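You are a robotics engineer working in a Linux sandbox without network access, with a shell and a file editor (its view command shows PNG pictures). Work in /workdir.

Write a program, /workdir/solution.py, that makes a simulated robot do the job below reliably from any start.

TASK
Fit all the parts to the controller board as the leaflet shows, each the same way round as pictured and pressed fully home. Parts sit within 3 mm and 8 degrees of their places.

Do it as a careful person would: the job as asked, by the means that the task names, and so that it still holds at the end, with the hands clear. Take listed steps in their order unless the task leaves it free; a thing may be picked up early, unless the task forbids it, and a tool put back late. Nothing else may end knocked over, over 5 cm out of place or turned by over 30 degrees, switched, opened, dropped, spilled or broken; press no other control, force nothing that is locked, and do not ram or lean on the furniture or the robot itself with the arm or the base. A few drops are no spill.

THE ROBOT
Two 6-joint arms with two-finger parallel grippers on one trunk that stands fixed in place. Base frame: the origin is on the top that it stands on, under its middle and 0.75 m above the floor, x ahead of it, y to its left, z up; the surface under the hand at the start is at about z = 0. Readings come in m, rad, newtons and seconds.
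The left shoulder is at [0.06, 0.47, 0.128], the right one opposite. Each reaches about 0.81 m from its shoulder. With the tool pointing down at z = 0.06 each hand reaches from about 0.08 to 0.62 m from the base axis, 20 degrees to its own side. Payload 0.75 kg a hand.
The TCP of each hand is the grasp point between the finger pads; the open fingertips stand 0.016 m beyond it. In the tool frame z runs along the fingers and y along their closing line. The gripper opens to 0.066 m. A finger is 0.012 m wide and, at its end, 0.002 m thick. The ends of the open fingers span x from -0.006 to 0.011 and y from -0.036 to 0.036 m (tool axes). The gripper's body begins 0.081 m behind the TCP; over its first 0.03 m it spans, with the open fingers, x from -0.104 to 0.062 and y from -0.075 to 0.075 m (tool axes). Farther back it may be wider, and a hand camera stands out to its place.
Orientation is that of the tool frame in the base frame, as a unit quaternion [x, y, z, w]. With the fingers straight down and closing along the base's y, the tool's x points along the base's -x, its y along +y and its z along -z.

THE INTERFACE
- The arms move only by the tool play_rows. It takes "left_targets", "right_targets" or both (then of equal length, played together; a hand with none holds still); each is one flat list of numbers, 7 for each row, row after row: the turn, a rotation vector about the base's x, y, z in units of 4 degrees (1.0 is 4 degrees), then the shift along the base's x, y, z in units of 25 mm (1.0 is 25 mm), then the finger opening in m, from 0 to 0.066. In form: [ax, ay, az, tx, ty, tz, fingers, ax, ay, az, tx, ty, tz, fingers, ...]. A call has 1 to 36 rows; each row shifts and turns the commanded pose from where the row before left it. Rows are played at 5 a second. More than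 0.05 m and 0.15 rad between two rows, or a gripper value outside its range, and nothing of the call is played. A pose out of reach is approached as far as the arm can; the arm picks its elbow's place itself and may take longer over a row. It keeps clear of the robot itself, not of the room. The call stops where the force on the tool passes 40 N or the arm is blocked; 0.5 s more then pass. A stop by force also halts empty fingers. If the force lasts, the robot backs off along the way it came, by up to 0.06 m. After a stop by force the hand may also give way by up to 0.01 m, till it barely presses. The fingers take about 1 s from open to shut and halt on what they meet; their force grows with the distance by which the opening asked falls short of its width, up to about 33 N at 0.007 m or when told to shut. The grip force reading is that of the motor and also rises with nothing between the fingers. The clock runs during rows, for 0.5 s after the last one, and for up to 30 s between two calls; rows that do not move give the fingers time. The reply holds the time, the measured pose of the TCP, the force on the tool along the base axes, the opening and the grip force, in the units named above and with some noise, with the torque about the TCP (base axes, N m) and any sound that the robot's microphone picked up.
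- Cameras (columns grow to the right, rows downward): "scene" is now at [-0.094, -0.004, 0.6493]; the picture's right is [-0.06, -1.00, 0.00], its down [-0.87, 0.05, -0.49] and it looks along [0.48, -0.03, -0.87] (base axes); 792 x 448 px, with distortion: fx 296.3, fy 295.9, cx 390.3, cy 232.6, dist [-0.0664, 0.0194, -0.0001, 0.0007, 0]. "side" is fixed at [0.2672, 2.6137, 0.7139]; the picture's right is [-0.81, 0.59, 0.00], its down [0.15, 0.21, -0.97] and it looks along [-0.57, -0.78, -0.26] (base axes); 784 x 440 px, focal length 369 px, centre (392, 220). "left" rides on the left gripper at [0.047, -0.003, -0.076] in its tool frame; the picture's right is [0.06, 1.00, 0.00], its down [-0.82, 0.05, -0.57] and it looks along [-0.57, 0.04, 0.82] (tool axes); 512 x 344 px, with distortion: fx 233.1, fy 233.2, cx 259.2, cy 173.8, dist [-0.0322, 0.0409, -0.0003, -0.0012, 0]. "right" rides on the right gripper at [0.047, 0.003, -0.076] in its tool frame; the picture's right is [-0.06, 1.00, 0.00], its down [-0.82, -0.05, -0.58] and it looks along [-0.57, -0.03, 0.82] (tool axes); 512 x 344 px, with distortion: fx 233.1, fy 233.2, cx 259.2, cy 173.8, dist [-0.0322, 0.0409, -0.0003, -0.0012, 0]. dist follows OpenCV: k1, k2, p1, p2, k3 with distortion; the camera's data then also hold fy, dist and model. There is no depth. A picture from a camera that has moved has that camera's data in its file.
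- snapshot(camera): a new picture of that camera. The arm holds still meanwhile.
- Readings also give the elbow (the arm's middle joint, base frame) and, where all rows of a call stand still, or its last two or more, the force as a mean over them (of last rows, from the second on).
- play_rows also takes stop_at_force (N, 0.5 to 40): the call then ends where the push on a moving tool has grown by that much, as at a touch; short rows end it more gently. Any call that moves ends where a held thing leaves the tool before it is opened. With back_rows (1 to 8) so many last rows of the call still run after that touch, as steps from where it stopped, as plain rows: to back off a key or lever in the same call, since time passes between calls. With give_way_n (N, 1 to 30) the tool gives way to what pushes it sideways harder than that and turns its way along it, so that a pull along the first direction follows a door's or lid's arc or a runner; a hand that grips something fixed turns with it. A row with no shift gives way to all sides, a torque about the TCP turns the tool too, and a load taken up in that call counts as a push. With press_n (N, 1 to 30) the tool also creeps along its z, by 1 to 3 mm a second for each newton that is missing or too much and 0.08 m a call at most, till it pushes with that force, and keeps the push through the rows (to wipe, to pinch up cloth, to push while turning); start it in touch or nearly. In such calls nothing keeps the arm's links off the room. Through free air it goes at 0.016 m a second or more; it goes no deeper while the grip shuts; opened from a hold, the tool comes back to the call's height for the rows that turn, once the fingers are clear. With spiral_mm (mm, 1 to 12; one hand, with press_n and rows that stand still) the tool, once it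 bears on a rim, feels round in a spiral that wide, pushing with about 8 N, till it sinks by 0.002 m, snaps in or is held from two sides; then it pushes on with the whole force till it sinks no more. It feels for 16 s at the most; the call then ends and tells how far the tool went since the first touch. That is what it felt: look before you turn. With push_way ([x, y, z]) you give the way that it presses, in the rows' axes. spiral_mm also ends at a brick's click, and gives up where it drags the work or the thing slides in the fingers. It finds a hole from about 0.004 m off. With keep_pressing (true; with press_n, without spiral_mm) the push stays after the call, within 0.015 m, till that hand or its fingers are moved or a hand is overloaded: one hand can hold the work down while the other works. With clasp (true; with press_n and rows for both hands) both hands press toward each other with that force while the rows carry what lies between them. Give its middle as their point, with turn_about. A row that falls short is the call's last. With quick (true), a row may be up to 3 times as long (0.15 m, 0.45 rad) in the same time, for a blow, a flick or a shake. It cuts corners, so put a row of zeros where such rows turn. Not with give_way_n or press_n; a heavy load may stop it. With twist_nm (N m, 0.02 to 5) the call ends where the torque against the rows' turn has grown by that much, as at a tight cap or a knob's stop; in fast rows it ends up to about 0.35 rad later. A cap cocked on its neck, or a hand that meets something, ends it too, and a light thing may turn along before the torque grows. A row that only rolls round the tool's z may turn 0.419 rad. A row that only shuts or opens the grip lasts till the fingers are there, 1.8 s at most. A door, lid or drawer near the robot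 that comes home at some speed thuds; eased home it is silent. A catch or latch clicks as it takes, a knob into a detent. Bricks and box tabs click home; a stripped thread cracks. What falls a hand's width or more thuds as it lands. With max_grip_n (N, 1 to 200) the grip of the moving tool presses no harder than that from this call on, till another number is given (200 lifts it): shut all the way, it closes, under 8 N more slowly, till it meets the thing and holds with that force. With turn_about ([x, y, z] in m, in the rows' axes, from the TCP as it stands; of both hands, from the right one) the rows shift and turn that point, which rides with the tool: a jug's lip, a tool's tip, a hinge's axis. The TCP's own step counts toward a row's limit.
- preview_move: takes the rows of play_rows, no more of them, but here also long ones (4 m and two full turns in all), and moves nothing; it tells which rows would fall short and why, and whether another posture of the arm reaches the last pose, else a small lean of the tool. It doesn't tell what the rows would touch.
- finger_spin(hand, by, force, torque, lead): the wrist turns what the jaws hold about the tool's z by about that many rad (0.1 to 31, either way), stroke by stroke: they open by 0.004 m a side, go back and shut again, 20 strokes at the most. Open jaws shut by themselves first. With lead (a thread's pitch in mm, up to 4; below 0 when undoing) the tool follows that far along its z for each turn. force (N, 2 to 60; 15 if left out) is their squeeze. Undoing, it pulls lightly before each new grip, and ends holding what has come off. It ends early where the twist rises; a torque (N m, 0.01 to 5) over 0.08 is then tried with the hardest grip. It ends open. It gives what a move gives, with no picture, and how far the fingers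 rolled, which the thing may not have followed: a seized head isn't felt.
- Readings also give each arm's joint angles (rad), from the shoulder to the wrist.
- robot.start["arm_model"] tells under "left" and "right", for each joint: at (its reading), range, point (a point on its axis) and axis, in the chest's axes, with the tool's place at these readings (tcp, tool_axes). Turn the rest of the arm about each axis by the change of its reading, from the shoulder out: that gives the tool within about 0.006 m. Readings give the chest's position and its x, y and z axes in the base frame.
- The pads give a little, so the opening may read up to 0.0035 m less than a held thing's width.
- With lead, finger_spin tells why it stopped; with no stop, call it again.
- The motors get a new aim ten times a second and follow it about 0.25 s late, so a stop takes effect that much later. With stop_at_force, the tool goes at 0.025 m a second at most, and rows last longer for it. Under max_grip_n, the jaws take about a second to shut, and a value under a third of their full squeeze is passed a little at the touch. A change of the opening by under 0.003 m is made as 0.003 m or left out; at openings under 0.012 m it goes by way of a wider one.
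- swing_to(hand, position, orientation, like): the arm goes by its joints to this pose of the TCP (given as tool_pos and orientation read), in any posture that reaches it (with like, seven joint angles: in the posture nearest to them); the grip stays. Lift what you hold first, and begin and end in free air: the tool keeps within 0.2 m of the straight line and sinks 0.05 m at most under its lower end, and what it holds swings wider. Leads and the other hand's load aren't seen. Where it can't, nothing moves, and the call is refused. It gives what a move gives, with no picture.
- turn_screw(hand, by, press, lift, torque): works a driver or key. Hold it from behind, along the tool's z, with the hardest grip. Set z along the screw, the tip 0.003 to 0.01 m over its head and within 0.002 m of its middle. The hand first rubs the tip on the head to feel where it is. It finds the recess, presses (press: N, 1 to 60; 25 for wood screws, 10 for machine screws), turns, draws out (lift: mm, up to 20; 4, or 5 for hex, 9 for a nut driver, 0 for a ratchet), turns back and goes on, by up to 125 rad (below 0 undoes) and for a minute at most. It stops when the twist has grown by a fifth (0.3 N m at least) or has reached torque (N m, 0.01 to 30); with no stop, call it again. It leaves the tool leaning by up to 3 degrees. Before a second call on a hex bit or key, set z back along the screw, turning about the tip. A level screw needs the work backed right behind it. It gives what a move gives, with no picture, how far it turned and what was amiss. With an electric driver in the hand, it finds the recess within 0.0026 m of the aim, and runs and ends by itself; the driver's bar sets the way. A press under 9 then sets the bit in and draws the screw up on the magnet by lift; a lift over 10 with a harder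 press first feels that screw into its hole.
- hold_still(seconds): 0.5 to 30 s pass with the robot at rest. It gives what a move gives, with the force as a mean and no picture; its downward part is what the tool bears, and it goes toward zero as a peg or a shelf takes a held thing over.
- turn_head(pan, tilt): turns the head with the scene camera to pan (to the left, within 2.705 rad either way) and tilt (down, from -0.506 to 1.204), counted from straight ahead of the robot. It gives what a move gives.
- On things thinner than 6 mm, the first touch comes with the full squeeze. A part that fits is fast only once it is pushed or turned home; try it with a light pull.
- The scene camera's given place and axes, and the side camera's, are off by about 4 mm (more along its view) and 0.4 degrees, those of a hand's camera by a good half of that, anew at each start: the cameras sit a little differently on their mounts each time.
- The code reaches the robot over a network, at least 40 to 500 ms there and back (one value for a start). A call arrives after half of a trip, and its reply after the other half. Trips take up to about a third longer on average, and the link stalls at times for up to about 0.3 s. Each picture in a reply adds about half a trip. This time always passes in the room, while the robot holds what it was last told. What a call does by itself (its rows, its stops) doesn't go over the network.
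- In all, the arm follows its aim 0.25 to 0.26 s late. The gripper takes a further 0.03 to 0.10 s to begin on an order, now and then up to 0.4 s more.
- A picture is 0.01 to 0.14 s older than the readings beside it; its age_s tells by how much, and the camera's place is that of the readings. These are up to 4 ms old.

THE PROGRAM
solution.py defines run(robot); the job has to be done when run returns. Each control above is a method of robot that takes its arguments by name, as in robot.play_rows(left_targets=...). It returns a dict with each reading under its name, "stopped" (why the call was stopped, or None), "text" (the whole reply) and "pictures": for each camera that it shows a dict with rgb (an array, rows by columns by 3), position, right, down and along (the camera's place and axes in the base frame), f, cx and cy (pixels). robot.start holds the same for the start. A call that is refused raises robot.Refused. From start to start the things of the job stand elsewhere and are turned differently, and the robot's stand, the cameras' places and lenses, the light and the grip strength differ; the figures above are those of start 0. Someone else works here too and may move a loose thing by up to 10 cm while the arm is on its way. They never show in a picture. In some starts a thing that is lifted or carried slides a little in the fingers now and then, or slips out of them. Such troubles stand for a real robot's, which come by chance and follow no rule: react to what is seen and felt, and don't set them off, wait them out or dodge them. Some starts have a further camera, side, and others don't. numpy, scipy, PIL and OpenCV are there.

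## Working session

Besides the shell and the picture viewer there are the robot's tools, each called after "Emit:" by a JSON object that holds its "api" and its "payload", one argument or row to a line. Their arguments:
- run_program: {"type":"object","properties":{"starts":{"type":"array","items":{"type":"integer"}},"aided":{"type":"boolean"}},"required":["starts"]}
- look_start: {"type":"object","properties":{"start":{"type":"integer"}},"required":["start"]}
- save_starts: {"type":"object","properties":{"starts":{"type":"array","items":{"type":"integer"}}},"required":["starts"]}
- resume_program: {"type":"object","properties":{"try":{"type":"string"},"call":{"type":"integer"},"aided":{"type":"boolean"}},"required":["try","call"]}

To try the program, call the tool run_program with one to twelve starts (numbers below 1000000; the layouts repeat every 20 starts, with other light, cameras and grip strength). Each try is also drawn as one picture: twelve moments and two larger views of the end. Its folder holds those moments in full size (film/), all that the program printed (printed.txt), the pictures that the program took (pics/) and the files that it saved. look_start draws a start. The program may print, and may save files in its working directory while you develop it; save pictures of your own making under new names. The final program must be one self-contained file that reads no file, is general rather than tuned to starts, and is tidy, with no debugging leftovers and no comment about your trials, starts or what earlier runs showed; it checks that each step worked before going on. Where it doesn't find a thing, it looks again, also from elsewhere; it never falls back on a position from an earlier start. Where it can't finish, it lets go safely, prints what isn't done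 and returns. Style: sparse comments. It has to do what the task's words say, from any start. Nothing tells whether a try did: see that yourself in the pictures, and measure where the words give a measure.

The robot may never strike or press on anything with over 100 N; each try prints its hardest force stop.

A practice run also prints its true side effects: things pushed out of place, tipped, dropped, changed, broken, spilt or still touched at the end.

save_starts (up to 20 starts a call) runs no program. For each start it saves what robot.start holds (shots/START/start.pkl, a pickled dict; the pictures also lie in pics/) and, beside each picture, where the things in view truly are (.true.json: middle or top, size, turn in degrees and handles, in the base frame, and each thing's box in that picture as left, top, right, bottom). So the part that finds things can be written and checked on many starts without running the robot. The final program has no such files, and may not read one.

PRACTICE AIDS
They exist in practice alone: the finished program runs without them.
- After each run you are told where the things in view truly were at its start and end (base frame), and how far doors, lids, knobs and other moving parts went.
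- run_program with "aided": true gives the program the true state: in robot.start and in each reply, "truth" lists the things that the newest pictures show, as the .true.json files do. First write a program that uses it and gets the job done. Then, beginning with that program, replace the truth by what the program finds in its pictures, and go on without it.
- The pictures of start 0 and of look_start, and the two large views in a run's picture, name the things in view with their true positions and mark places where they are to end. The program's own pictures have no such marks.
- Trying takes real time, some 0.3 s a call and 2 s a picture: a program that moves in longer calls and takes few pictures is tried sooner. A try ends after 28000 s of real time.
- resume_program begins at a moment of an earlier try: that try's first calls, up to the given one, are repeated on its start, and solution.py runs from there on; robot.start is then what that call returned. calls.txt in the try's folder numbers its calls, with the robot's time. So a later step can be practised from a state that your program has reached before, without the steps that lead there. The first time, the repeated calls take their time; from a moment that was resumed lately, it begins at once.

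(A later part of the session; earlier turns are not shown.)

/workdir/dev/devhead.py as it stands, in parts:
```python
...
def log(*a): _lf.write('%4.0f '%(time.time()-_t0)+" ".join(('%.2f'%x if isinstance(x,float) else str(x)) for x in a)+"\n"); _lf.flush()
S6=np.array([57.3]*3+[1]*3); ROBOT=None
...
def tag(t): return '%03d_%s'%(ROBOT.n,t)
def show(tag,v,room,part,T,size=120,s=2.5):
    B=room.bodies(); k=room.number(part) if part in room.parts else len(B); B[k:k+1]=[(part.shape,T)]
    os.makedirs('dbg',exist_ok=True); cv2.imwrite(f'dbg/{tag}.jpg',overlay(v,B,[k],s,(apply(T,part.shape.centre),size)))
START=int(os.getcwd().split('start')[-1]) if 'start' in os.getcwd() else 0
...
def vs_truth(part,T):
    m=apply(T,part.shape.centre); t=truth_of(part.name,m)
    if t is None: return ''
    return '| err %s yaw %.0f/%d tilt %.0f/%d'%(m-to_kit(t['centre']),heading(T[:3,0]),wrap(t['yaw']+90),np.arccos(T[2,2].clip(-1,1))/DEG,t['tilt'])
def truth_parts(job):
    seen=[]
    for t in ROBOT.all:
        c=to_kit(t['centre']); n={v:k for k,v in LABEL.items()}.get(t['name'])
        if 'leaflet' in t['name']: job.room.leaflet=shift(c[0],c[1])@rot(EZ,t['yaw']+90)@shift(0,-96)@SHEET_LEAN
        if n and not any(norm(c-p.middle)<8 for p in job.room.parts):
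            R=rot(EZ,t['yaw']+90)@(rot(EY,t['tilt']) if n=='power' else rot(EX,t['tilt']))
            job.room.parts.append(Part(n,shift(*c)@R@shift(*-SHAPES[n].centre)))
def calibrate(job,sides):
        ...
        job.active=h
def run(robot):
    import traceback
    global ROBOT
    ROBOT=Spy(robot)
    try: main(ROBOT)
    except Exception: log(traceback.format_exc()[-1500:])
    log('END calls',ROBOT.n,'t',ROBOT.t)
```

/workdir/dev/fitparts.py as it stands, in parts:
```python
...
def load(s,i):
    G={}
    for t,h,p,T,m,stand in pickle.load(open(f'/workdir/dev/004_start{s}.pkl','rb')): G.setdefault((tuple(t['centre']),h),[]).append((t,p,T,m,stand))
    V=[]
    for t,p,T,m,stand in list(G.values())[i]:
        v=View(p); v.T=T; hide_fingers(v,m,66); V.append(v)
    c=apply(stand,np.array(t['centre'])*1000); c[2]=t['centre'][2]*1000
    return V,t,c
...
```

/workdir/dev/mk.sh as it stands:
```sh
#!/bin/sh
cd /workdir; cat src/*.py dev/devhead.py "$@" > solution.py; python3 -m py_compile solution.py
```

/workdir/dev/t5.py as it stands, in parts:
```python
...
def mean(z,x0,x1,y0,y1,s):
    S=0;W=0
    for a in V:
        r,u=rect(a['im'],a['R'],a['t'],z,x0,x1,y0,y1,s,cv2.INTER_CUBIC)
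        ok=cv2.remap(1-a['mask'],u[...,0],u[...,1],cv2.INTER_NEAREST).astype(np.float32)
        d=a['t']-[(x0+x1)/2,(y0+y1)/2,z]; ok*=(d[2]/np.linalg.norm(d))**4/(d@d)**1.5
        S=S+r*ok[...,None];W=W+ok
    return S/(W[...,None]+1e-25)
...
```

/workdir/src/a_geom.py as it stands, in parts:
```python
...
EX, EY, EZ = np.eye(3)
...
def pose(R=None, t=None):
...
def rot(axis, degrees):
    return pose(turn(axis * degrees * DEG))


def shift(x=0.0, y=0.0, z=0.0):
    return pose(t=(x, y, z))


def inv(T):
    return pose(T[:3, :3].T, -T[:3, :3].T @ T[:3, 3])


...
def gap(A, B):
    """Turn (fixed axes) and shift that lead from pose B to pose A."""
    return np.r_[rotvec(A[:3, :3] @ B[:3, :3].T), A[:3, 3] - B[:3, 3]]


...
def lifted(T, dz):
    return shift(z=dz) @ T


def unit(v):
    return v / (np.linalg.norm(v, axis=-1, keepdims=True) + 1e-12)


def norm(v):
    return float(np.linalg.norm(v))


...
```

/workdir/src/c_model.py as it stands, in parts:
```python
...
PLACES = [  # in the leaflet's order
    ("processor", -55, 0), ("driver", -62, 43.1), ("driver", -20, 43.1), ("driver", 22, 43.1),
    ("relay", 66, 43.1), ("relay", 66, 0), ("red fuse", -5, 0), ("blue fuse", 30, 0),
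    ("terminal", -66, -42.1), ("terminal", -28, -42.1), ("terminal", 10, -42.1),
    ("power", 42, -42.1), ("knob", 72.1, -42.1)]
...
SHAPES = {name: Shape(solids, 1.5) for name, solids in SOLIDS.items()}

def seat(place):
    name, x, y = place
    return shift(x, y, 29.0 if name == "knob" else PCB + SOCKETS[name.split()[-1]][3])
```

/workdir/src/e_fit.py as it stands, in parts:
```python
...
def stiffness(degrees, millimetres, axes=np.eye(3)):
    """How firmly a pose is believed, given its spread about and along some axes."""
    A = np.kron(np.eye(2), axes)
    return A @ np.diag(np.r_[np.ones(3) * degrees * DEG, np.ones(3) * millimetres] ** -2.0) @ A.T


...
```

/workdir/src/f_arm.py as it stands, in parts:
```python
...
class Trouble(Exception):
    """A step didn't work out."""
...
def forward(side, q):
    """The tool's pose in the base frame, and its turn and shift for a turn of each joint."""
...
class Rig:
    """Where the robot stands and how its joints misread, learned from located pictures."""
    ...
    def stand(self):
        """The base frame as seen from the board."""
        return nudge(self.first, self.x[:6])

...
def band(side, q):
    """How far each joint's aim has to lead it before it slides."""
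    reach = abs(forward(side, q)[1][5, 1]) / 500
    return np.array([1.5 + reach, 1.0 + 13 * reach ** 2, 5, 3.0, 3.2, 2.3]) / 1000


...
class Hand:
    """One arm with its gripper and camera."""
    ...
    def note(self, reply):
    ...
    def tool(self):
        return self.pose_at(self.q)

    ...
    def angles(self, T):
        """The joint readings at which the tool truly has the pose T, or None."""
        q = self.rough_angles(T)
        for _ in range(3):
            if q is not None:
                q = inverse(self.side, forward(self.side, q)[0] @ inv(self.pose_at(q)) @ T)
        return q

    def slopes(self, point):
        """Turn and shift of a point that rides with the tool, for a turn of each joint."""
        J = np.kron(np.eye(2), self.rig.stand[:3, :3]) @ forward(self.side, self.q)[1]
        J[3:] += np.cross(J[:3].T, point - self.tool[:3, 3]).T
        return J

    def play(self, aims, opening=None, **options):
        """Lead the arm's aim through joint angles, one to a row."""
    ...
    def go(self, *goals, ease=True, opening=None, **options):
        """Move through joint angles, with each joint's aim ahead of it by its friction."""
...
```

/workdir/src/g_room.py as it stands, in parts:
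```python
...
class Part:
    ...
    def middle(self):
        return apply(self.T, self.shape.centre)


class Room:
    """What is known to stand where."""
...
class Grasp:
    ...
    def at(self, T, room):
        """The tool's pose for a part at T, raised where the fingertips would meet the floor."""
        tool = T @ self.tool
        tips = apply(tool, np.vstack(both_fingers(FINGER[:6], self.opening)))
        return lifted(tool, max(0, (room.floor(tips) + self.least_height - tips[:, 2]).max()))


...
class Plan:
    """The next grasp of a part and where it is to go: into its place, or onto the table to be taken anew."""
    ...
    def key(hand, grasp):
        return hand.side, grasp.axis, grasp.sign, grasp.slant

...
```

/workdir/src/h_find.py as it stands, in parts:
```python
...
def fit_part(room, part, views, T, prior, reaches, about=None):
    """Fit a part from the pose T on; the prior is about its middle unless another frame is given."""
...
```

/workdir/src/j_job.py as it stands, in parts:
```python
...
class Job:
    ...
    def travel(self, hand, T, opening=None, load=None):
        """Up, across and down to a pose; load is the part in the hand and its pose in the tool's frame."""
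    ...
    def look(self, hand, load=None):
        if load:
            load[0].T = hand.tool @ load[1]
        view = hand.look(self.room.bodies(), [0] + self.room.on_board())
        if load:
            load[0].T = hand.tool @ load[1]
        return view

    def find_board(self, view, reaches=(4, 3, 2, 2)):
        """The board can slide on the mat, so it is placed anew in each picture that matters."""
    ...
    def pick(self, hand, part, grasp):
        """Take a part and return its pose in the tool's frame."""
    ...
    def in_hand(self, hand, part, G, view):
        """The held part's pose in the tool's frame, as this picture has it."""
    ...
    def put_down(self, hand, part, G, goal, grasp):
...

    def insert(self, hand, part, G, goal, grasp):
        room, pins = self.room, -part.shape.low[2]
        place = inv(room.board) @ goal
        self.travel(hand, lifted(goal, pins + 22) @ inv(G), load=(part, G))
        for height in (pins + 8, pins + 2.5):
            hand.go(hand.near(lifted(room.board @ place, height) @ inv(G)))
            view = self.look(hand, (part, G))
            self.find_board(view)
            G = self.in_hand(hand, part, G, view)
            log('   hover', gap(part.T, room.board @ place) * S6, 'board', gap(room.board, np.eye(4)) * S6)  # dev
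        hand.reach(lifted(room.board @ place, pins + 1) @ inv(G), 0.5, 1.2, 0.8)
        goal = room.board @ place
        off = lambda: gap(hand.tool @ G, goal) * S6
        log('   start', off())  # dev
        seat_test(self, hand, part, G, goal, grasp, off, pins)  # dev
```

```bash
cd /workdir; cat runs/017_start5/log.txt; grep -A3 -E 'zero m|slow|cycle m' runs/017_start3/log.txt
```

```text
  10 zero mean [327.43 -90.58 105.74] sd [0.15 0.03 0.49] 
    [ 0.14  0.21  0.12  0.1  -0.04 -0.1  -0.19 -0.23] 
    [-0.04  0.03  0.03  0.01 -0.06 -0.01 -0.01  0.05] 
    [ 0.65  0.48  0.39  0.2  -0.01 -0.44 -0.53 -0.75]
  24 cycle mean [327.8  -89.67 105.31] sd [0.38 0.52 1.17] 
    [ 0.02  0.58 -0.38  0.23  0.28 -0.58  0.23 -0.38] 
    [-0.1   0.5  -0.54  0.47  0.52 -0.72  0.48 -0.62] 
    [ 1.23  1.1  -0.69  1.08  0.66 -1.72  0.14 -1.8 ]
  45 cycle+zeros mean [328.24 -89.79 104.31] sd [0.34 0.32 0.59] 
    [-0.32 -0.43 -0.23  0.12  0.07  0.34  0.65 -0.2 ] 
    [ 0.04 -0.19 -0.45  0.03 -0.09  0.36  0.59 -0.28] 
    [ 0.12 -0.27 -0.37 -0.26  0.7  -0.46  1.18 -0.64]
  63 slow mean [327.77 -90.32 103.22] sd [0.27 0.2  0.55] 
    [ 0.01  0.14  0.16 -0.1   0.47  0.1  -0.35 -0.42] 
    [-0.17  0.23  0.36 -0.09  0.11 -0.05 -0.16 -0.22] 
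    [-1.01  0.34  0.71  0.13  0.58  0.11 -0.52 -0.34]
  78 stop mean [327.84 -89.72 103.92] sd [0.38 0.48 0.92] 
    [ 0.83  0.2   0.04 -0.21 -0.29 -0.33  0.15 -0.38] 
    [ 0.99  0.18 -0.03 -0.36 -0.34 -0.58  0.39 -0.26] 
    [ 1.96  0.08  0.48 -0.3  -0.62 -1.44  0.06 -0.22]
  90 vertical mean [328.18 -89.3  104.91] sd [0.38 0.62 1.14] 
    [-0.18 -0.22 -0.39 -0.41 -0.13  0.25  0.35  0.73] 
    [-0.2  -0.44 -0.7  -0.74 -0.12  0.52  0.61  1.08] 
    [-0.35 -1.14 -1.03 -1.04 -0.63  0.96  1.16  2.06]
  97 tiny mean [327.41 -90.13 102.63] sd [0.39 0.59 1.26] 
    [ 0.64  0.51  0.09  0.01  0.01 -0.4  -0.39 -0.48] 
    [ 0.94  0.79  0.09  0.1   0.02 -0.59 -0.67 -0.67] 
    [ 1.99  1.78  0.19  0.1   0.   -1.29 -1.38 -1.38]
 111 give mean [328.19 -89.29 104.46] sd [0.09 0.11 0.1 ] 
    [-0.05  0.13  0.04  0.07  0.11 -0.11 -0.14 -0.04] 
    [ 0.01  0.2  -0.07  0.02  0.08 -0.11 -0.17  0.04] 
    [-0.12  0.17 -0.12  0.1  -0.02 -0.08  0.05  0.02]
 111 END calls 73 t 135.40
   8 zero mean [329.04 -20.63 104.19] sd [0.1  0.13 0.5 ] 
    [ 0.22  0.02  0.03  0.05 -0.06 -0.06 -0.1  -0.09] 
    [ 0.28  0.07 -0.   -0.14  0.06 -0.01 -0.09 -0.17] 
    [ 0.76  0.55  0.36  0.16 -0.22 -0.4  -0.51 -0.7 ]
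  23 cycle mean [330.15 -21.22 101.51] sd [0.2  0.3  0.56] 
    [-0.22  0.3  -0.09 -0.09 -0.05 -0.13 -0.07  0.35] 
    [ 0.26  0.6   0.02 -0.19 -0.12 -0.27 -0.41  0.12] 
    [-0.03  1.21  0.4  -0.4  -0.62  0.12 -0.59 -0.1 ]
--
  62 slow mean [330.56 -21.33 100.48] sd [0.19 0.25 0.74] 
    [-0.34  0.01 -0.09  0.1   0.28 -0.14  0.23 -0.05] 
    [-0.28  0.17 -0.03  0.16  0.42 -0.25  0.13 -0.33] 
    [-1.04  0.65 -0.32  0.74  1.24 -0.79 -0.19 -0.29]
```

```bash
cd /workdir; cat > dev/exp_r.py <<'EOF'
def main(robot):
    np.set_printoptions(precision=2,suppress=True,linewidth=200)
    rig=Rig(); h=Hand(robot,rig,'right')
    h.go(h.angles(rig.stand@shift(330,-90 if START==5 else 20,110)@rot(EY,180)))
    u=unit(np.array([270,380 if START==5 else 490,0.])); M=np.array([u,np.cross(EZ,u),EZ])
    def rows(L,**k):
        r=robot.play_rows(right_targets=np.ravel([[0,0,0,*(np.array(d)@M/25),.066] for d in L]).tolist(),**k); h.note(r)
        return np.r_[M@forward('right',h.q)[0][:3,3],h.q[[1,2,4]]*1000,robot.t]
    def series(name,L,n=8,**k):
        P=np.array([rows(L,**k) for i in range(n+1)])[1:]
        log(name,'mean',P.mean(0)[:3],'dt',float(np.diff(P[:,-1]).mean()),*['\n   %s'%a for a in (P-P[0]).T[:6]])
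    Z=[0,0,0]
    cyc=[[0,0,8],[3,3,4],[-3,-3,0],[0,0,-4],[0,0,-4],[0,0,-4]]
    series('give',cyc,n=12,give_way_n=30)
    series('give tiny',[[0,0,.1],[0,0,-.1]],give_way_n=30)
    series('tiny',[[0,0,.1],[0,0,-.1]],n=12)
    series('give ramp r',[[0,0,6],[.3,0,0],[0,0,-3],[0,0,-3]],give_way_n=30)
    series('give ramp t',[[0,0,6],[0,.3,0],[0,0,-3],[0,0,-3]],give_way_n=30)
    series('give creep r',[[-.3,0,0]],n=14,give_way_n=30)
EOF
dev/mk.sh dev/exp_r.py
```

```text
(no output)
```

Emit:
{"api": "run_program", "payload": {
  "starts": [5,3],
  "aided": true
}}

```text
start 5: the program ran to its end; ended at 90 s after 69 calls; force stops 0; side effects: none; picture: runs/018_start5/film.png
truly, at the start (base frame, m): processor module middle [0.309, -0.203, 0.014], turned -10.0 degrees; driver module middle [0.419, -0.112, 0.014], turned -68.0 degrees; driver module middle [0.334, 0.059, 0.014], turned -135.0 degrees; driver module middle [0.351, 0.24, 0.012], turned 42.0 degrees; plug-in relay middle [0.303, -0.322, 0.014], turned 30.0 degrees; plug-in relay middle [0.32, -0.262, 0.014], turned 45.0 degrees; blade fuse middle [0.379, 0.249, 0.002], turned -168.0 degrees; blade fuse middle [0.298, 0.259, 0.002], turned 103.0 degrees; terminal plug middle [0.396, -0.375, 0.007], turned 142.0 degrees; terminal plug middle [0.348, -0.332, 0.013], turned 167.0 degrees; terminal plug middle [0.418, -0.235, 0.013], turned -101.0 degrees; power plug middle [0.342, -0.397, 0.006], turned 161.0 degrees; controller board middle [0.325, -0.07, 0.023], turned -90.0 degrees; controller kit board middle [0.325, -0.07, 0.008], turned -90.0 degrees; controller leaflet middle [0.617, -0.066, 0.133], turned -89.0 degrees; test lead middle [0.372, 0.438, 0.009]
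truly, at the end (base frame, m): processor module middle [0.309, -0.203, 0.014], turned -10.0 degrees; driver module middle [0.419, -0.112, 0.014], turned -68.0 degrees; driver module middle [0.334, 0.059, 0.014], turned -135.0 degrees; driver module middle [0.351, 0.24, 0.012], turned 42.0 degrees; plug-in relay middle [0.32, -0.262, 0.014], turned 45.0 degrees; blade fuse middle [0.379, 0.249, 0.002], turned -168.0 degrees; blade fuse middle [0.298, 0.259, 0.002], turned 103.0 degrees; terminal plug middle [0.418, -0.235, 0.013], turned -101.0 degrees; controller board middle [0.325, -0.07, 0.023], turned -90.0 degrees; controller kit board middle [0.325, -0.07, 0.008], turned -90.0 degrees; controller leaflet middle [0.617, -0.066, 0.133], turned -89.0 degrees; turntable kit board middle [0.365, -0.07, -0.207], turned -90.0 degrees; test lead middle [0.372, 0.438, 0.009]; test lead middle [0.288, 0.437, 0.009]; test lead middle [0.456, 0.438, 0.009]; test lead middle [0.204, 0.437, 0.009]

start 3: the program ran to its end; ended at 94 s after 69 calls; force stops 0; side effects: none; picture: runs/018_start3/film.png
truly, at the start (base frame, m): processor module middle [0.374, 0.343, 0.008], turned 58.0 degrees; driver module middle [0.345, 0.164, 0.014], turned -113.0 degrees; driver module middle [0.314, 0.364, 0.012], turned -149.0 degrees; driver module middle [0.423, 0.352, 0.01], turned 120.0 degrees; plug-in relay middle [0.397, -0.104, 0.014], turned 39.0 degrees; plug-in relay middle [0.419, 0.102, 0.014], turned 17.0 degrees; blade fuse middle [0.304, 0.2, 0.008], turned 66.0 degrees; blade fuse middle [0.417, 0.257, 0.008], turned 56.0 degrees; terminal plug middle [0.409, -0.182, 0.013], turned -78.0 degrees; terminal plug middle [0.398, -0.296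, 0.007], turned 178.0 degrees; terminal plug middle [0.314, -0.104, 0.013], turned 77.0 degrees; power plug middle [0.416, -0.248, 0.012], turned 52.0 degrees; speed knob middle [0.223, 0.137, 0.014], turned -88.0 degrees; controller board middle [0.325, 0.03, 0.023], turned -90.0 degrees; controller kit board middle [0.325, 0.03, 0.008], turned -90.0 degrees; controller leaflet middle [0.586, -0.035, 0.133], turned -88.0 degrees
truly, at the end (base frame, m): processor module middle [0.374, 0.343, 0.008], turned 58.0 degrees; driver module middle [0.345, 0.164, 0.014], turned -113.0 degrees; driver module middle [0.314, 0.364, 0.012], turned -149.0 degrees; driver module middle [0.423, 0.352, 0.01], turned 120.0 degrees; plug-in relay middle [0.397, -0.104, 0.014], turned 39.0 degrees; plug-in relay middle [0.419, 0.102, 0.014], turned 17.0 degrees; blade fuse middle [0.304, 0.2, 0.008], turned 66.0 degrees; blade fuse middle [0.417, 0.257, 0.008], turned 56.0 degrees; terminal plug middle [0.409, -0.182, 0.013], turned -78.0 degrees; terminal plug middle [0.398, -0.296, 0.007], turned 178.0 degrees; terminal plug middle [0.314, -0.104, 0.013], turned 77.0 degrees; power plug middle [0.416, -0.248, 0.012], turned 52.0 degrees; speed knob middle [0.223, 0.137, 0.014], turned -88.0 degrees; controller board middle [0.325, 0.03, 0.023], turned -90.0 degrees; controller kit board middle [0.325, 0.03, 0.008], turned -90.0 degrees; controller leaflet middle [0.586, -0.035, 0.133], turned -88.0 degrees
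```

```bash
cd /workdir; cat runs/018_start5/log.txt;  cat runs/018_start3/log.txt
```

```text
  19 give mean [ 115.76 -317.05  105.61] dt 1.86 
   [ 0.   -0.27 -0.28 -0.23 -0.37 -0.15 -0.05 -0.22 -0.11 -0.38  0.1  -0.26] 
   [ 0.    0.04  0.04  0.04  0.11  0.22  0.2   0.17  0.14  0.11  0.05 -0.08] 
   [ 0.   -0.49 -0.67 -0.75 -1.13 -0.75 -0.74 -1.1  -0.84 -1.4  -0.61 -1.46] 
   [ 0.   -0.12  0.2   0.66  0.77  0.77  0.92  1.32  0.99  1.25  1.49  1.9 ] 
   [ 0.    1.89  1.99  1.53  2.66  1.34  1.09  1.69  1.29  2.81 -0.3   1.99] 
   [ 0.   -1.19 -1.34 -1.04 -1.87 -1.18 -1.36 -1.37 -1.33 -2.1  -0.25 -1.6 ]
  25 give tiny mean [ 115.21 -317.2   104.04] dt 1.06 
   [ 0.   -0.04 -0.1  -0.17 -0.19 -0.24 -0.28 -0.34] 
   [ 0.    0.07  0.02 -0.03  0.04  0.12  0.11  0.06] 
   [ 0.   -0.   -0.09 -0.27 -0.41 -0.68 -0.79 -0.88] 
   [ 0.   -0.06  0.01  0.24 -0.19  0.22  0.48  0.55] 
   [0.   0.1  0.3  0.55 1.73 1.98 1.95 2.15] 
   [ 0.    0.07  0.11  0.07 -1.39 -1.54 -1.34 -1.31]
  34 tiny mean [ 115.1  -317.24  103.04] dt 1.06 
   [ 0.   -0.    0.16  0.26  0.22  0.21  0.21  0.25  0.09 -0.05 -0.07 -0.13] 
   [ 0.   -0.   -0.02 -0.04  0.03  0.03  0.03 -0.04 -0.07 -0.08 -0.29 -0.34] 
   [ 0.   -0.09 -0.08 -0.07 -0.08 -0.16 -0.16 -0.25 -0.43 -0.55 -0.92 -1.01] 
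   [0.   0.16 0.61 0.75 0.69 0.85 0.85 1.07 1.16 0.8  1.57 1.64] 
   [ 0.    0.05 -0.71 -0.96 -0.86 -0.81 -0.81 -0.86 -0.36  0.61  0.68  0.87] 
   [ 0.   -0.07  0.12 -0.06  0.01 -0.06 -0.06 -0.21 -0.07 -0.69 -0.76 -0.73]
  44 give ramp r mean [ 115.9  -317.42  104.88] dt 1.46 
   [ 0.   -0.06  0.64  0.65  0.59  1.57  1.44  2.15] 
   [ 0.   -0.05 -0.02 -0.08 -0.08 -0.16 -0.15 -0.13] 
   [ 0.   -0.    0.92  0.8   1.1   1.96  1.84  2.3 ] 
   [ 0.   -0.09  0.37  0.14 -0.03  1.17  1.28  1.6 ] 
   [  0.     0.15  -3.78  -2.97  -3.74  -8.64  -8.42 -10.52] 
   [0.   0.11 1.94 0.83 2.2  3.82 4.19 3.44]
  53 give ramp t mean [ 116.97 -317.42  105.59] dt 1.46 
   [0.   0.34 0.42 0.14 0.31 0.2  0.22 0.35] 
   [ 0.   -0.03  0.03  0.06  0.04  0.11  0.23  0.52] 
   [ 0.    0.01 -0.48 -0.23 -0.36 -0.23 -0.32 -0.64] 
   [ 0.   -0.21  0.2   0.76  0.76  0.85  1.03  0.76] 
   [ 0.    0.28  1.32 -0.43 -0.01 -0.57 -0.57  0.96] 
   [ 0.   -2.04 -3.9  -0.22 -1.62 -0.33 -0.43 -3.17]
  64 give creep r mean [ 115.18 -316.44  102.48] dt 0.86 
   [ 0.   -0.11 -0.72 -0.67 -0.72 -1.11 -1.69 -1.83 -1.98 -2.79 -2.79 -2.84 -2.9  -3.9 ] 
   [0.   0.02 0.18 0.18 0.18 0.67 0.7  0.78 0.8  0.73 0.73 0.8  0.75 0.7 ] 
   [ 0.   -0.18 -0.7  -0.96 -1.06 -1.56 -2.56 -2.68 -2.69 -4.1  -4.1  -4.19 -4.19 -5.2 ] 
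   [ 0.    0.17  0.02  0.8   0.73  0.8   1.13  0.77  0.32  0.28  0.28  0.38  0.29 -0.06] 
   [ 0.    0.35  2.39  2.04  2.5   4.11  7.06  8.04  8.8  13.77 13.77 13.92 14.07 18.17] 
   [ 0.    0.03  0.31  0.46  0.08 -0.19 -1.41 -2.02 -2.23 -5.04 -5.04 -5.04 -4.93 -5.55]
  64 END calls 69 t 90.20
  20 give mean [ 175.59 -279.95   94.3 ] dt 1.91 
   [ 0.   -0.09 -0.6  -0.61 -0.52 -0.49 -0.74 -0.98 -0.84 -0.69 -0.38 -0.88] 
   [ 0.   -0.16 -0.25 -0.3  -0.25 -0.25 -0.23 -0.23 -0.22 -0.44 -0.63 -0.45] 
   [ 0.   -0.79 -2.9  -3.39 -2.42 -2.16 -3.2  -3.18 -2.76 -3.76 -2.46 -2.99] 
   [0.   0.44 1.38 1.44 1.26 1.79 1.24 1.34 1.81 1.9  1.95 1.18] 
   [0.   1.81 7.15 8.69 5.77 3.91 8.44 8.18 5.89 9.06 4.62 7.87] 
   [ 0.   -1.32 -3.91 -5.35 -3.01 -1.52 -4.42 -3.02 -1.59 -5.35 -2.72 -3.16]
  27 give tiny mean [ 175.25 -280.26   94.09] dt 1.11 
   [ 0.   -0.06 -0.06 -0.06 -0.06 -0.03  0.12  0.17] 
   [ 0.    0.    0.    0.    0.   -0.08 -0.08 -0.05] 
   [0.   0.02 0.12 0.21 0.3  0.3  0.38 0.2 ] 
   [ 0.   -0.51 -0.65 -0.79 -0.93 -0.89 -1.35 -1.  ] 
   [0.   0.88 0.83 0.79 0.74 0.67 1.24 1.19] 
   [ 0.   -0.44 -0.38 -0.32 -0.26 -0.35 -1.52 -1.8 ]
  36 tiny mean [ 175.14 -280.38   94.03] dt 1.11 
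   [ 0.   -0.08 -0.08 -0.08 -0.08 -0.07 -0.04 -0.75 -0.79 -0.23 -0.36 -0.36] 
   [ 0.    0.    0.    0.    0.    0.   -0.08 -0.15 -0.14 -0.21 -0.25 -0.25] 
   [ 0.    0.07  0.16  0.16  0.25  0.34  0.43 -2.16 -1.9   0.28  0.26  0.35] 
   [ 0.   -0.72 -0.86 -0.86 -1.   -1.14 -1.24 -1.42 -2.14 -2.26 -2.91 -3.05] 
   [ 0.    1.12  1.08  1.08  1.04  0.99  0.87  9.92 10.41  3.28  4.58  4.54] 
   [ 0.   -0.55 -0.49 -0.49 -0.43 -0.37 -0.4  -5.44 -5.59 -1.58 -2.03 -1.97]
  46 give ramp r mean [ 177.63 -280.49  101.97] dt 1.51 
   [0.   0.71 0.84 1.39 2.3  1.98 2.17 2.82] 
   [ 0.   -0.05  0.    0.29  0.07 -0.04  0.23 -0.02] 
   [0.   1.37 2.01 4.05 5.78 4.81 3.7  4.14] 
   [ 0.   -0.3   0.04  0.71  3.11  3.76  6.71  9.61] 
   [  0.    -4.07  -6.84 -14.95 -25.27 -23.22 -25.04 -32.02] 
   [ 0.    0.22  2.07  6.62 11.02 10.71 11.02 13.63]
  57 give ramp t mean [ 178.15 -279.96  100.4 ] dt 1.53 
   [ 0.   -0.17 -0.03 -0.36 -0.73 -0.17 -0.68 -0.48] 
   [0.   0.07 0.12 0.21 0.46 0.85 0.93 1.65] 
   [ 0.   -0.39 -0.37 -0.88 -2.39 -0.23 -1.65 -1.53] 
   [ 0.   -0.14  0.52  0.47  0.19  0.32  0.22  0.82] 
   [0.   1.58 0.26 2.08 7.69 0.19 5.14 3.61] 
   [ 0.   -0.57 -0.13 -0.15 -3.31  0.64 -1.26 -0.97]
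  69 give creep r mean [ 175.19 -278.59   91.81] dt 0.94 
   [ 0.   -1.49 -1.49 -1.52 -1.66 -1.64 -3.   -2.98 -3.02 -3.24 -3.77 -3.9  -5.43 -5.33] 
   [0.   0.03 0.03 0.11 0.06 0.14 0.05 0.14 0.1  0.09 0.27 0.23 0.3  0.35] 
   [  0.    -5.38  -5.38  -5.38  -5.4   -5.42  -8.59  -8.47  -8.44  -9.45 -10.61 -10.54 -11.85 -11.55] 
   [  0.    -0.84  -0.84  -0.87  -1.53  -1.7   -2.4   -2.62  -3.69  -3.83  -4.74  -5.53 -10.93 -11.33] 
   [ 0.   19.66 19.66 19.74 21.05 21.43 33.45 33.49 35.36 39.04 44.67 45.92 60.53 60.27] 
   [  0.   -10.51 -10.51 -10.42 -10.86 -11.27 -15.69 -15.77 -17.16 -19.58 -22.18 -22.56 -28.04 -28.24]
  69 END calls 69 t 93.70
```

```bash
cd /workdir; python3 - <<'EOF'
import re
s=open('src/j_job.py').read()
i=s.index('    def insert(self')
s=s[:i]+'''    def insert(self, hand, part, G, goal, grasp):
        room, depth = self.room, DEPTH[part.name]
        place = inv(room.board) @ goal
        self.travel(hand, lifted(goal, depth + 22) @ inv(G), load=(part, G))
        for height in (depth + 6,):
            hand.go(hand.near(lifted(room.board @ place, height) @ inv(G)))
            view = self.look(hand, (part, G))
            self.find_board(view)
            G = self.in_hand(hand, part, G, view)
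            log('   hover', gap(part.T, room.board @ place) * S6, 'board', gap(room.board, np.eye(4)) * S6)  # dev
        seat_test(self, hand, part, G, place, grasp, depth)  # dev
'''
open('src/j_job.py','w').write(s)
s=open('src/c_model.py').read()
s=s.replace('''

def seat(place):''','''DEPTH = {name: 9.8 if name == "knob" else -shape.low[2] for name, shape in SHAPES.items()}


def seat(place):''')
open('src/c_model.py','w').write(s)
s=open('dev/devhead.py').read()
s=s.replace("def run(robot):",'''def checkpoint(job,**extra):
    d=dict(rig=job.rig.__dict__,hands=[{k:v for k,v in h.__dict__.items() if k not in('robot','rig')} for h in job.hands],
           board=job.room.board,leaflet=job.room.leaflet,parts=[{k:v for k,v in p.__dict__.items() if k!='shape'} for p in job.room.parts],
           active=job.active and job.active.side,truth=ROBOT.start.get('truth'),start=START,n=ROBOT.n,**extra)
    pickle.dump(d,open('ck_%d.pkl'%ROBOT.n,'wb')); log('CHECKPOINT',ROBOT.n)
def restore(path):
    global START
    d=pickle.load(open('/workdir/runs/'+path+'.pkl','rb')); job=Job.__new__(Job); job.rig=Rig(); job.rig.__dict__.update(d['rig']); job.room=Room(job.rig)
    job.room.board,job.room.leaflet=d['board'],d['leaflet']; job.hands=[]; ROBOT.n=d['n']; START=d['start']; ROBOT.start=dict(ROBOT.start,truth=d['truth'])
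    for p in d['parts']: q=Part(p['name'],p['T']); q.__dict__.update(p); job.room.parts.append(q)
    for s in d['hands']: h=Hand.__new__(Hand); h.__dict__.update(s); h.robot,h.rig=ROBOT,job.rig; job.hands.append(h)
    job.active={h.side:h for h in job.hands}.get(d['active']); return job,d
def run(robot):''')
open('dev/devhead.py','w').write(s)
EOF
cat > dev/exp_p.py <<'EOF'
def seat_test(job,hand,part,G,place,grasp,depth):
    np.set_printoptions(precision=2,suppress=True,linewidth=200)
    checkpoint(job,side=hand.side,part=job.room.parts.index(part),G=G,place=place,grasp=(grasp.axis,grasp.sign,grasp.slant))
    room=job.room; rng=np.random.default_rng(1); hand.heard=''
    tip=shift(z=0 if part.name=='knob' else -depth)
    mouth=lambda: lifted(room.board@place,depth)@tip
    off=lambda: gap(hand.tool@G@tip,mouth())
    q=hand.angles(mouth()@inv(tip)@inv(G)); J=hand.slopes(mouth()[:3,3]+6*EZ); Ji=np.linalg.inv(J)
    down=-Ji[:,5]; way=np.where(np.abs(down)>2e-4,np.sign(down),1); width=band(hand.side,q)
    log('   down',down*1000,'band',width*1000,'q',q)
    aim=q+way*width; want=np.zeros(2); data=[]
    for k in range(N):
        top=aim-4*down-way*(2*width+.002)
        aims=[(top+hand.q+hand.lag)/2,top,aim-3.5*down]+[aim+d*down for d in(-2.5,-1.5,-.5,.5,1.5,2.5,3.5,4)]
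        hand.play(aims); hand.lag=aims[-1]-hand.q; o=off()
        log('   peck %2d'%k,want,'->',o*S6,hand.force.round(0),'IN' if o[5]<-1.8 else '',hand.heard)
        data.append(np.r_[want,o*S6,hand.force])
        if 'snap' in hand.heard: break
        if k in(2,12,24) or (k in(3,4) and last_in):
            if o[5]>-1.8:
                v=job.look(hand,(part,G)); job.find_board(v); T=hand.tool@G; at=T@tip; 
                f=fit_part(room,part,[v],lifted(T,-off()[5]),stiffness(np.array([.5,.5,1]),np.array([1.5,1.5,.1])),(4,3,2,2),pose(t=at[:3,3]))
                log('   contact fit',f.quality,'was',off()*S6,'now',gap(f.T@tip,mouth())*S6,vs_truth(part,f.T)); show(tag('touch'),v,room,part,f.T)
                if k<5: G=inv(hand.tool)@f.T; o=off()
        last_in=o[5]<-1.8
        new=rng.normal(0,.55,2)*(k>1); d=np.zeros(6); d[3:5]=new-want
        if not last_in: d[:5]-=(.8 if k<3 else .4)*np.r_[o[:3],o[3:5]-want]
        aim=aim+Ji@d; want=new
    pickle.dump((part.name,np.array(data)),open('pecks_%d.pkl'%ROBOT.n,'wb'))
    hand.play([aim-4*down,aim-12*down]); hand.lag=-way*width
    raise Trouble('done')
N=45
def main(robot):
    job=Job(robot); sides,todo=TODO[START%20]; calibrate(job,sides); truth_parts(job)
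    for k,near in todo:
        place=PLACES[k]; part=min([p for p in job.room.parts if not p.place],key=lambda p:norm(p.middle[:2]-near)); part.name=place[0]; part.shape=SHAPES[place[0]]
        for i in range(5):
            try:
                pl=Plan(job.room,[h for h in job.hands if h.side in sides],part,place); log('PLAN',place,part.middle,'cost',float(pl.cost),Plan.key(pl.hand,pl.grasp),pl.final,pl.goal[:3,3],'call',robot.n)
                if pl.cost==np.inf: break
                G=job.pick(pl.hand,part,pl.grasp)
                if pl.final: job.insert(pl.hand,part,G,pl.goal,pl.grasp); part.place=place; break
                job.put_down(pl.hand,part,G,pl.goal,pl.grasp)
            except Trouble as e: log('TROUBLE',e); break
TODO={5:(['right'],[(5,(252,-22))]),8:(['right'],[(10,(322,-42))]),18:(['left'],[(1,(-170,8))]),10:(['left'],[(0,(-133,-11))]),
 3:(['left'],[(6,(-227,91))]),0:(['right'],[(12,(146,-100))])}
EOF
dev/mk.sh dev/exp_p.py
```

```text
(no output)
```

Emit:
{"api": "run_program", "payload": {
  "starts": [5,8,18,10,3,0],
  "aided": true
}}

```text
start 5: the program ran to its end; ended at 215 s after 83 calls; force stops 0; side effects: cb relay0 is still touched; picture: runs/019_start5/film.png
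truly, at the start (base frame, m): processor module middle [0.309, -0.203, 0.014], turned -10.0 degrees; driver module middle [0.419, -0.112, 0.014], turned -68.0 degrees; driver module middle [0.334, 0.059, 0.014], turned -135.0 degrees; driver module middle [0.351, 0.24, 0.012], turned 42.0 degrees; plug-in relay middle [0.303, -0.322, 0.014], turned 30.0 degrees; plug-in relay middle [0.32, -0.262, 0.014], turned 45.0 degrees; blade fuse middle [0.379, 0.249, 0.002], turned -168.0 degrees; blade fuse middle [0.298, 0.259, 0.002], turned 103.0 degrees; terminal plug middle [0.396, -0.375, 0.007], turned 142.0 degrees; terminal plug middle [0.348, -0.332, 0.013], turned 167.0 degrees; terminal plug middle [0.418, -0.235, 0.013], turned -101.0 degrees; power plug middle [0.342, -0.397, 0.006], turned 161.0 degrees; controller board middle [0.325, -0.07, 0.023], turned -90.0 degrees; controller kit board middle [0.325, -0.07, 0.008], turned -90.0 degrees; controller leaflet middle [0.617, -0.066, 0.133], turned -89.0 degrees; test lead middle [0.372, 0.438, 0.009]
truly, at the end (base frame, m): processor module middle [0.309, -0.203, 0.014], turned -10.0 degrees; driver module middle [0.419, -0.112, 0.014], turned -68.0 degrees; driver module middle [0.334, 0.06, 0.014], turned -135.0 degrees; driver module middle [0.351, 0.24, 0.012], turned 42.0 degrees; plug-in relay middle [0.32, -0.137, 0.051], turned -90.0 degrees; plug-in relay middle [0.32, -0.262, 0.014], turned 45.0 degrees; blade fuse middle [0.379, 0.249, 0.002], turned -168.0 degrees; blade fuse middle [0.298, 0.259, 0.002], turned 103.0 degrees; terminal plug middle [0.348, -0.332, 0.013], turned 167.0 degrees; power plug middle [0.342, -0.397, 0.006], turned 161.0 degrees; controller board middle [0.325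, -0.069, 0.023], turned -90.0 degrees; controller kit board middle [0.325, -0.07, 0.008], turned -90.0 degrees; test lead middle [0.204, 0.437, 0.009]; test lead middle [0.288, 0.437, 0.009]; test lead middle [0.372, 0.438, 0.009]; turntable kit board middle [0.365, -0.07, -0.207], turned -90.0 degrees

start 8: the program ran to its end; ended at 239 s after 95 calls; force stops 0; side effects: cb plug1 is still touched; picture: runs/019_start8/film.png
truly, at the start (base frame, m): processor module middle [0.389, 0.258, 0.008], turned 170.0 degrees; driver module middle [0.337, 0.067, 0.014], turned -141.0 degrees; driver module middle [0.42, 0.038, 0.014], turned 10.0 degrees; driver module middle [0.311, 0.231, 0.01], turned -55.0 degrees; plug-in relay middle [0.389, -0.271, 0.014], turned 136.0 degrees; plug-in relay middle [0.394, -0.353, 0.014], turned 25.0 degrees; blade fuse middle [0.313, 0.123, 0.008], turned 116.0 degrees; blade fuse middle [0.382, 0.059, 0.008], turned -70.0 degrees; terminal plug middle [0.304, -0.275, 0.013], turned 149.0 degrees; terminal plug middle [0.283, -0.392, 0.007], turned -25.0 degrees; terminal plug middle [0.311, -0.21, 0.013], turned -132.0 degrees; power plug middle [0.289, -0.334, 0.012], turned 80.0 degrees; speed knob middle [0.226, -0.011, 0.014], turned 54.0 degrees; controller board middle [0.325, -0.07, 0.023], turned -90.0 degrees; controller kit board middle [0.325, -0.07, 0.008], turned -90.0 degrees; controller leaflet middle [0.584, -0.071, 0.133], turned -101.0 degrees
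truly, at the end (base frame, m): processor module middle [0.389, 0.258, 0.008], turned 170.0 degrees; driver module middle [0.337, 0.069, 0.014], turned -141.0 degrees; driver module middle [0.42, 0.039, 0.014], turned 10.0 degrees; driver module middle [0.311, 0.232, 0.01], turned -55.0 degrees; plug-in relay middle [0.39, -0.27, 0.014], turned 136.0 degrees; plug-in relay middle [0.394, -0.352, 0.014], turned 25.0 degrees; blade fuse middle [0.314, 0.124, 0.008], turned 116.0 degrees; blade fuse middle [0.383, 0.06, 0.008], turned -70.0 degrees; terminal plug middle [0.304, -0.274, 0.013], turned 149.0 degrees; terminal plug middle [0.282, -0.08, 0.042], turned -90.0 degrees; terminal plug middle [0.311, -0.209, 0.013], turned -132.0 degrees; power plug middle [0.289, -0.333, 0.012], turned 83.0 degrees; speed knob middle [0.226, -0.01, 0.014], turned 54.0 degrees; controller board middle [0.325, -0.069, 0.023], turned -90.0 degrees; controller kit board middle [0.325, -0.069, 0.008], turned -90.0 degrees; test lead middle [0.204, 0.437, 0.009]

start 18: the program ran to its end; ended at 180 s after 71 calls; force stops 0; side effects: cb driver0 is still touched; picture: runs/019_start18/film.png
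truly, at the start (base frame, m): processor module middle [0.379, 0.294, 0.014], turned 174.0 degrees; driver module middle [0.333, 0.2, 0.022], turned -90.0 degrees; driver module middle [0.406, 0.38, 0.012], turned -148.0 degrees; driver module middle [0.321, 0.234, 0.014], turned -10.0 degrees; plug-in relay middle [0.353, -0.097, 0.014], turned 140.0 degrees; plug-in relay middle [0.412, -0.179, 0.014], turned -43.0 degrees; blade fuse middle [0.348, 0.161, 0.008], turned 138.0 degrees; blade fuse middle [0.417, 0.177, 0.008], turned 41.0 degrees; terminal plug middle [0.415, 0.018, 0.013], turned 93.0 degrees; terminal plug middle [0.397, -0.256, 0.013], turned -163.0 degrees; terminal plug middle [0.308, -0.247, 0.013], turned -77.0 degrees; power plug middle [0.295, -0.294, 0.006], turned 2.0 degrees; speed knob middle [0.227, -0.138, 0.014], turned -154.0 degrees; controller board middle [0.325, 0.03, 0.023], turned -90.0 degrees; controller kit board middle [0.325, 0.03, 0.008], turned -90.0 degrees; controller leaflet middle [0.581, 0.087, 0.133], turned -86.0 degrees
truly, at the end (base frame, m): processor module middle [0.38, 0.293, 0.014], turned 174.0 degrees; driver module middle [0.369, 0.09, 0.046], turned -91.0 degrees; driver module middle [0.322, 0.233, 0.014], turned -10.0 degrees; blade fuse middle [0.349, 0.16, 0.008], turned 138.0 degrees; blade fuse middle [0.418, 0.176, 0.008], turned 41.0 degrees; terminal plug middle [0.416, 0.016, 0.013], turned 92.0 degrees; terminal plug middle [0.397, -0.258, 0.013], turned -163.0 degrees; power plug middle [0.295, -0.294, 0.006], turned 2.0 degrees; speed knob middle [0.228, -0.139, 0.014], turned -154.0 degrees; controller board middle [0.326, 0.028, 0.023], turned -90.0 degrees; controller kit board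 middle [0.326, 0.029, 0.008], turned -90.0 degrees; controller leaflet middle [0.581, 0.087, 0.133], turned -86.0 degrees; orange t-shirt middle [0.365, -0.514, 0.039], its own corners (two of the hem, then the upper outer ends) [[0.37, -0.433, 0.006], [0.388, -0.509, 0.005], [0.267, -0.53, 0.005], [0.438, -0.453, 0.007]], the middle of its top edge [0.312, -0.606, 0.006], 17% lying open; shirt tub middle [0.355, -0.505, 0.04], turned 180.0 degrees; test lead middle [0.372, 0.537, 0.009]

start 10: the program ran to its end; ended at 200 s after 72 calls; force stops 0; side effects: cb processor0 is still touched; picture: runs/019_start10/film.png
truly, at the start (base frame, m): processor module middle [0.314, 0.063, 0.014], turned -5.0 degrees; driver module middle [0.386, 0.25, 0.01], turned 138.0 degrees; driver module middle [0.279, 0.1, 0.022], turned -90.0 degrees; driver module middle [0.332, 0.251, 0.012], turned 117.0 degrees; plug-in relay middle [0.271, -0.331, 0.014], turned -7.0 degrees; plug-in relay middle [0.344, -0.27, 0.014], turned -175.0 degrees; blade fuse middle [0.356, 0.051, 0.008], turned 103.0 degrees; blade fuse middle [0.375, 0.15, 0.008], turned -99.0 degrees; terminal plug middle [0.354, -0.339, 0.013], turned -13.0 degrees; terminal plug middle [0.385, -0.208, 0.013], turned 4.0 degrees; terminal plug middle [0.299, -0.284, 0.013], turned 36.0 degrees; power plug middle [0.403, -0.384, 0.006], turned -95.0 degrees; controller board middle [0.325, -0.07, 0.023], turned -90.0 degrees; controller kit board middle [0.325, -0.07, 0.008], turned -90.0 degrees; controller leaflet middle [0.59, -0.088, 0.133], turned -88.0 degrees; test lead middle [0.288, 0.437, 0.009]
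truly, at the end (base frame, m): processor module middle [0.324, -0.014, 0.045], turned -91.0 degrees; driver module middle [0.386, 0.25, 0.01], turned 138.0 degrees; driver module middle [0.332, 0.251, 0.012], turned 117.0 degrees; plug-in relay middle [0.271, -0.332, 0.014], turned -7.0 degrees; plug-in relay middle [0.345, -0.272, 0.014], turned -175.0 degrees; terminal plug middle [0.354, -0.34, 0.013], turned -13.0 degrees; terminal plug middle [0.3, -0.285, 0.013], turned 36.0 degrees; power plug middle [0.403, -0.384, 0.006], turned -95.0 degrees; speed knob middle [0.223, -0.176, 0.014], turned -70.0 degrees; controller board middle [0.326, -0.072, 0.023], turned -90.0 degrees; controller kit board middle [0.326, -0.071, 0.008], turned -90.0 degrees; controller leaflet middle [0.59, -0.088, 0.133], turned -88.0 degrees; shirt tub middle [0.355, -0.605, 0.04], turned 180.0 degrees; orange t-shirt middle [0.365, -0.614, 0.039], its own corners (two of the hem, then the upper outer ends) [[0.37, -0.533, 0.006], [0.388, -0.609, 0.005], [0.267, -0.63, 0.005], [0.438, -0.553, 0.007]], the middle of its top edge [0.312, -0.706, 0.006], 17% lying open

start 3: the program ran to its end; ended at 215 s after 82 calls; force stops 0; side effects: cb fuse fifteen0 is still touched; picture: runs/019_start3/film.png
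truly, at the start (base frame, m): processor module middle [0.374, 0.343, 0.008], turned 58.0 degrees; driver module middle [0.345, 0.164, 0.014], turned -113.0 degrees; driver module middle [0.314, 0.364, 0.012], turned -149.0 degrees; driver module middle [0.423, 0.352, 0.01], turned 120.0 degrees; plug-in relay middle [0.397, -0.104, 0.014], turned 39.0 degrees; plug-in relay middle [0.419, 0.102, 0.014], turned 17.0 degrees; blade fuse middle [0.304, 0.2, 0.008], turned 66.0 degrees; blade fuse middle [0.417, 0.257, 0.008], turned 56.0 degrees; terminal plug middle [0.409, -0.182, 0.013], turned -78.0 degrees; terminal plug middle [0.398, -0.296, 0.007], turned 178.0 degrees; terminal plug middle [0.314, -0.104, 0.013], turned 77.0 degrees; power plug middle [0.416, -0.248, 0.012], turned 52.0 degrees; speed knob middle [0.223, 0.137, 0.014], turned -88.0 degrees; controller board middle [0.325, 0.03, 0.023], turned -90.0 degrees; controller kit board middle [0.325, 0.03, 0.008], turned -90.0 degrees; controller leaflet middle [0.586, -0.035, 0.133], turned -88.0 degrees
truly, at the end (base frame, m): processor module middle [0.374, 0.343, 0.008], turned 58.0 degrees; driver module middle [0.345, 0.164, 0.014], turned -113.0 degrees; driver module middle [0.423, 0.352, 0.01], turned 120.0 degrees; plug-in relay middle [0.397, -0.104, 0.014], turned 39.0 degrees; plug-in relay middle [0.419, 0.102, 0.014], turned 17.0 degrees; blade fuse middle [0.323, 0.036, 0.041], turned 89.0 degrees; terminal plug middle [0.409, -0.183, 0.013], turned -78.0 degrees; terminal plug middle [0.398, -0.296, 0.007], turned 178.0 degrees; terminal plug middle [0.314, -0.105, 0.013], turned 77.0 degrees; power plug middle [0.416, -0.249, 0.012], turned 52.0 degrees; controller board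 middle [0.325, 0.03, 0.023], turned -90.0 degrees; controller kit board middle [0.325, 0.03, 0.008], turned -90.0 degrees; orange t-shirt middle [0.365, -0.514, 0.039], its own corners (two of the hem, then the upper outer ends) [[0.37, -0.433, 0.006], [0.388, -0.509, 0.005], [0.267, -0.53, 0.005], [0.438, -0.453, 0.007]], the middle of its top edge [0.312, -0.606, 0.006], 17% lying open; shirt tub middle [0.355, -0.505, 0.04], turned 180.0 degrees; turntable kit board middle [0.365, 0.03, -0.207], turned -90.0 degrees; controller leaflet middle [0.586, -0.035, 0.133], turned -88.0 degrees

start 0: the program ran to its end; ended at 177 s after 69 calls; force stops 0; side effects: cb knob is still touched; picture: runs/019_start0/film.png
truly, at the start (base frame, m): processor module middle [0.275, 0.251, 0.008], turned 58.0 degrees; driver module middle [0.391, -0.205, 0.014], turned -174.0 degrees; driver module middle [0.364, 0.235, 0.012], turned 78.0 degrees; driver module middle [0.45, 0.158, 0.012], turned 78.0 degrees; plug-in relay middle [0.331, -0.193, 0.014], turned -53.0 degrees; plug-in relay middle [0.399, -0.328, 0.014], turned -55.0 degrees; blade fuse middle [0.312, 0.172, 0.008], turned -61.0 degrees; blade fuse middle [0.316, 0.076, 0.008], turned -145.0 degrees; terminal plug middle [0.343, -0.39, 0.007], turned -67.0 degrees; terminal plug middle [0.398, -0.374, 0.007], turned -156.0 degrees; terminal plug middle [0.316, -0.268, 0.013], turned -36.0 degrees; power plug middle [0.391, -0.268, 0.012], turned -21.0 degrees; speed knob middle [0.225, -0.216, 0.014], turned 58.0 degrees; controller board middle [0.325, -0.07, 0.023], turned -90.0 degrees; controller leaflet middle [0.579, -0.153, 0.133], turned -99.0 degrees; controller kit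 board middle [0.325, -0.07, 0.008], turned -90.0 degrees
truly, at the end (base frame, m): processor module middle [0.275, 0.251, 0.008], turned 58.0 degrees; driver module middle [0.364, 0.235, 0.012], turned 78.0 degrees; driver module middle [0.45, 0.158, 0.012], turned 78.0 degrees; plug-in relay middle [0.332, -0.192, 0.014], turned -53.0 degrees; plug-in relay middle [0.4, -0.327, 0.014], turned -56.0 degrees; blade fuse middle [0.312, 0.173, 0.008], turned -61.0 degrees; blade fuse middle [0.317, 0.078, 0.008], turned -145.0 degrees; terminal plug middle [0.343, -0.39, 0.007], turned -67.0 degrees; terminal plug middle [0.398, -0.374, 0.007], turned -156.0 degrees; terminal plug middle [0.316, -0.266, 0.013], turned -36.0 degrees; speed knob middle [0.283, -0.14, 0.042], turned -96.0 degrees; controller board middle [0.326, -0.068, 0.023], turned -90.0 degrees; controller kit board middle [0.325, -0.069, 0.008], turned -90.0 degrees; test lead middle [0.204, 0.437, 0.009]; test lead middle [0.288, 0.437, 0.009]; test lead middle [0.372, 0.437, 0.009]
```

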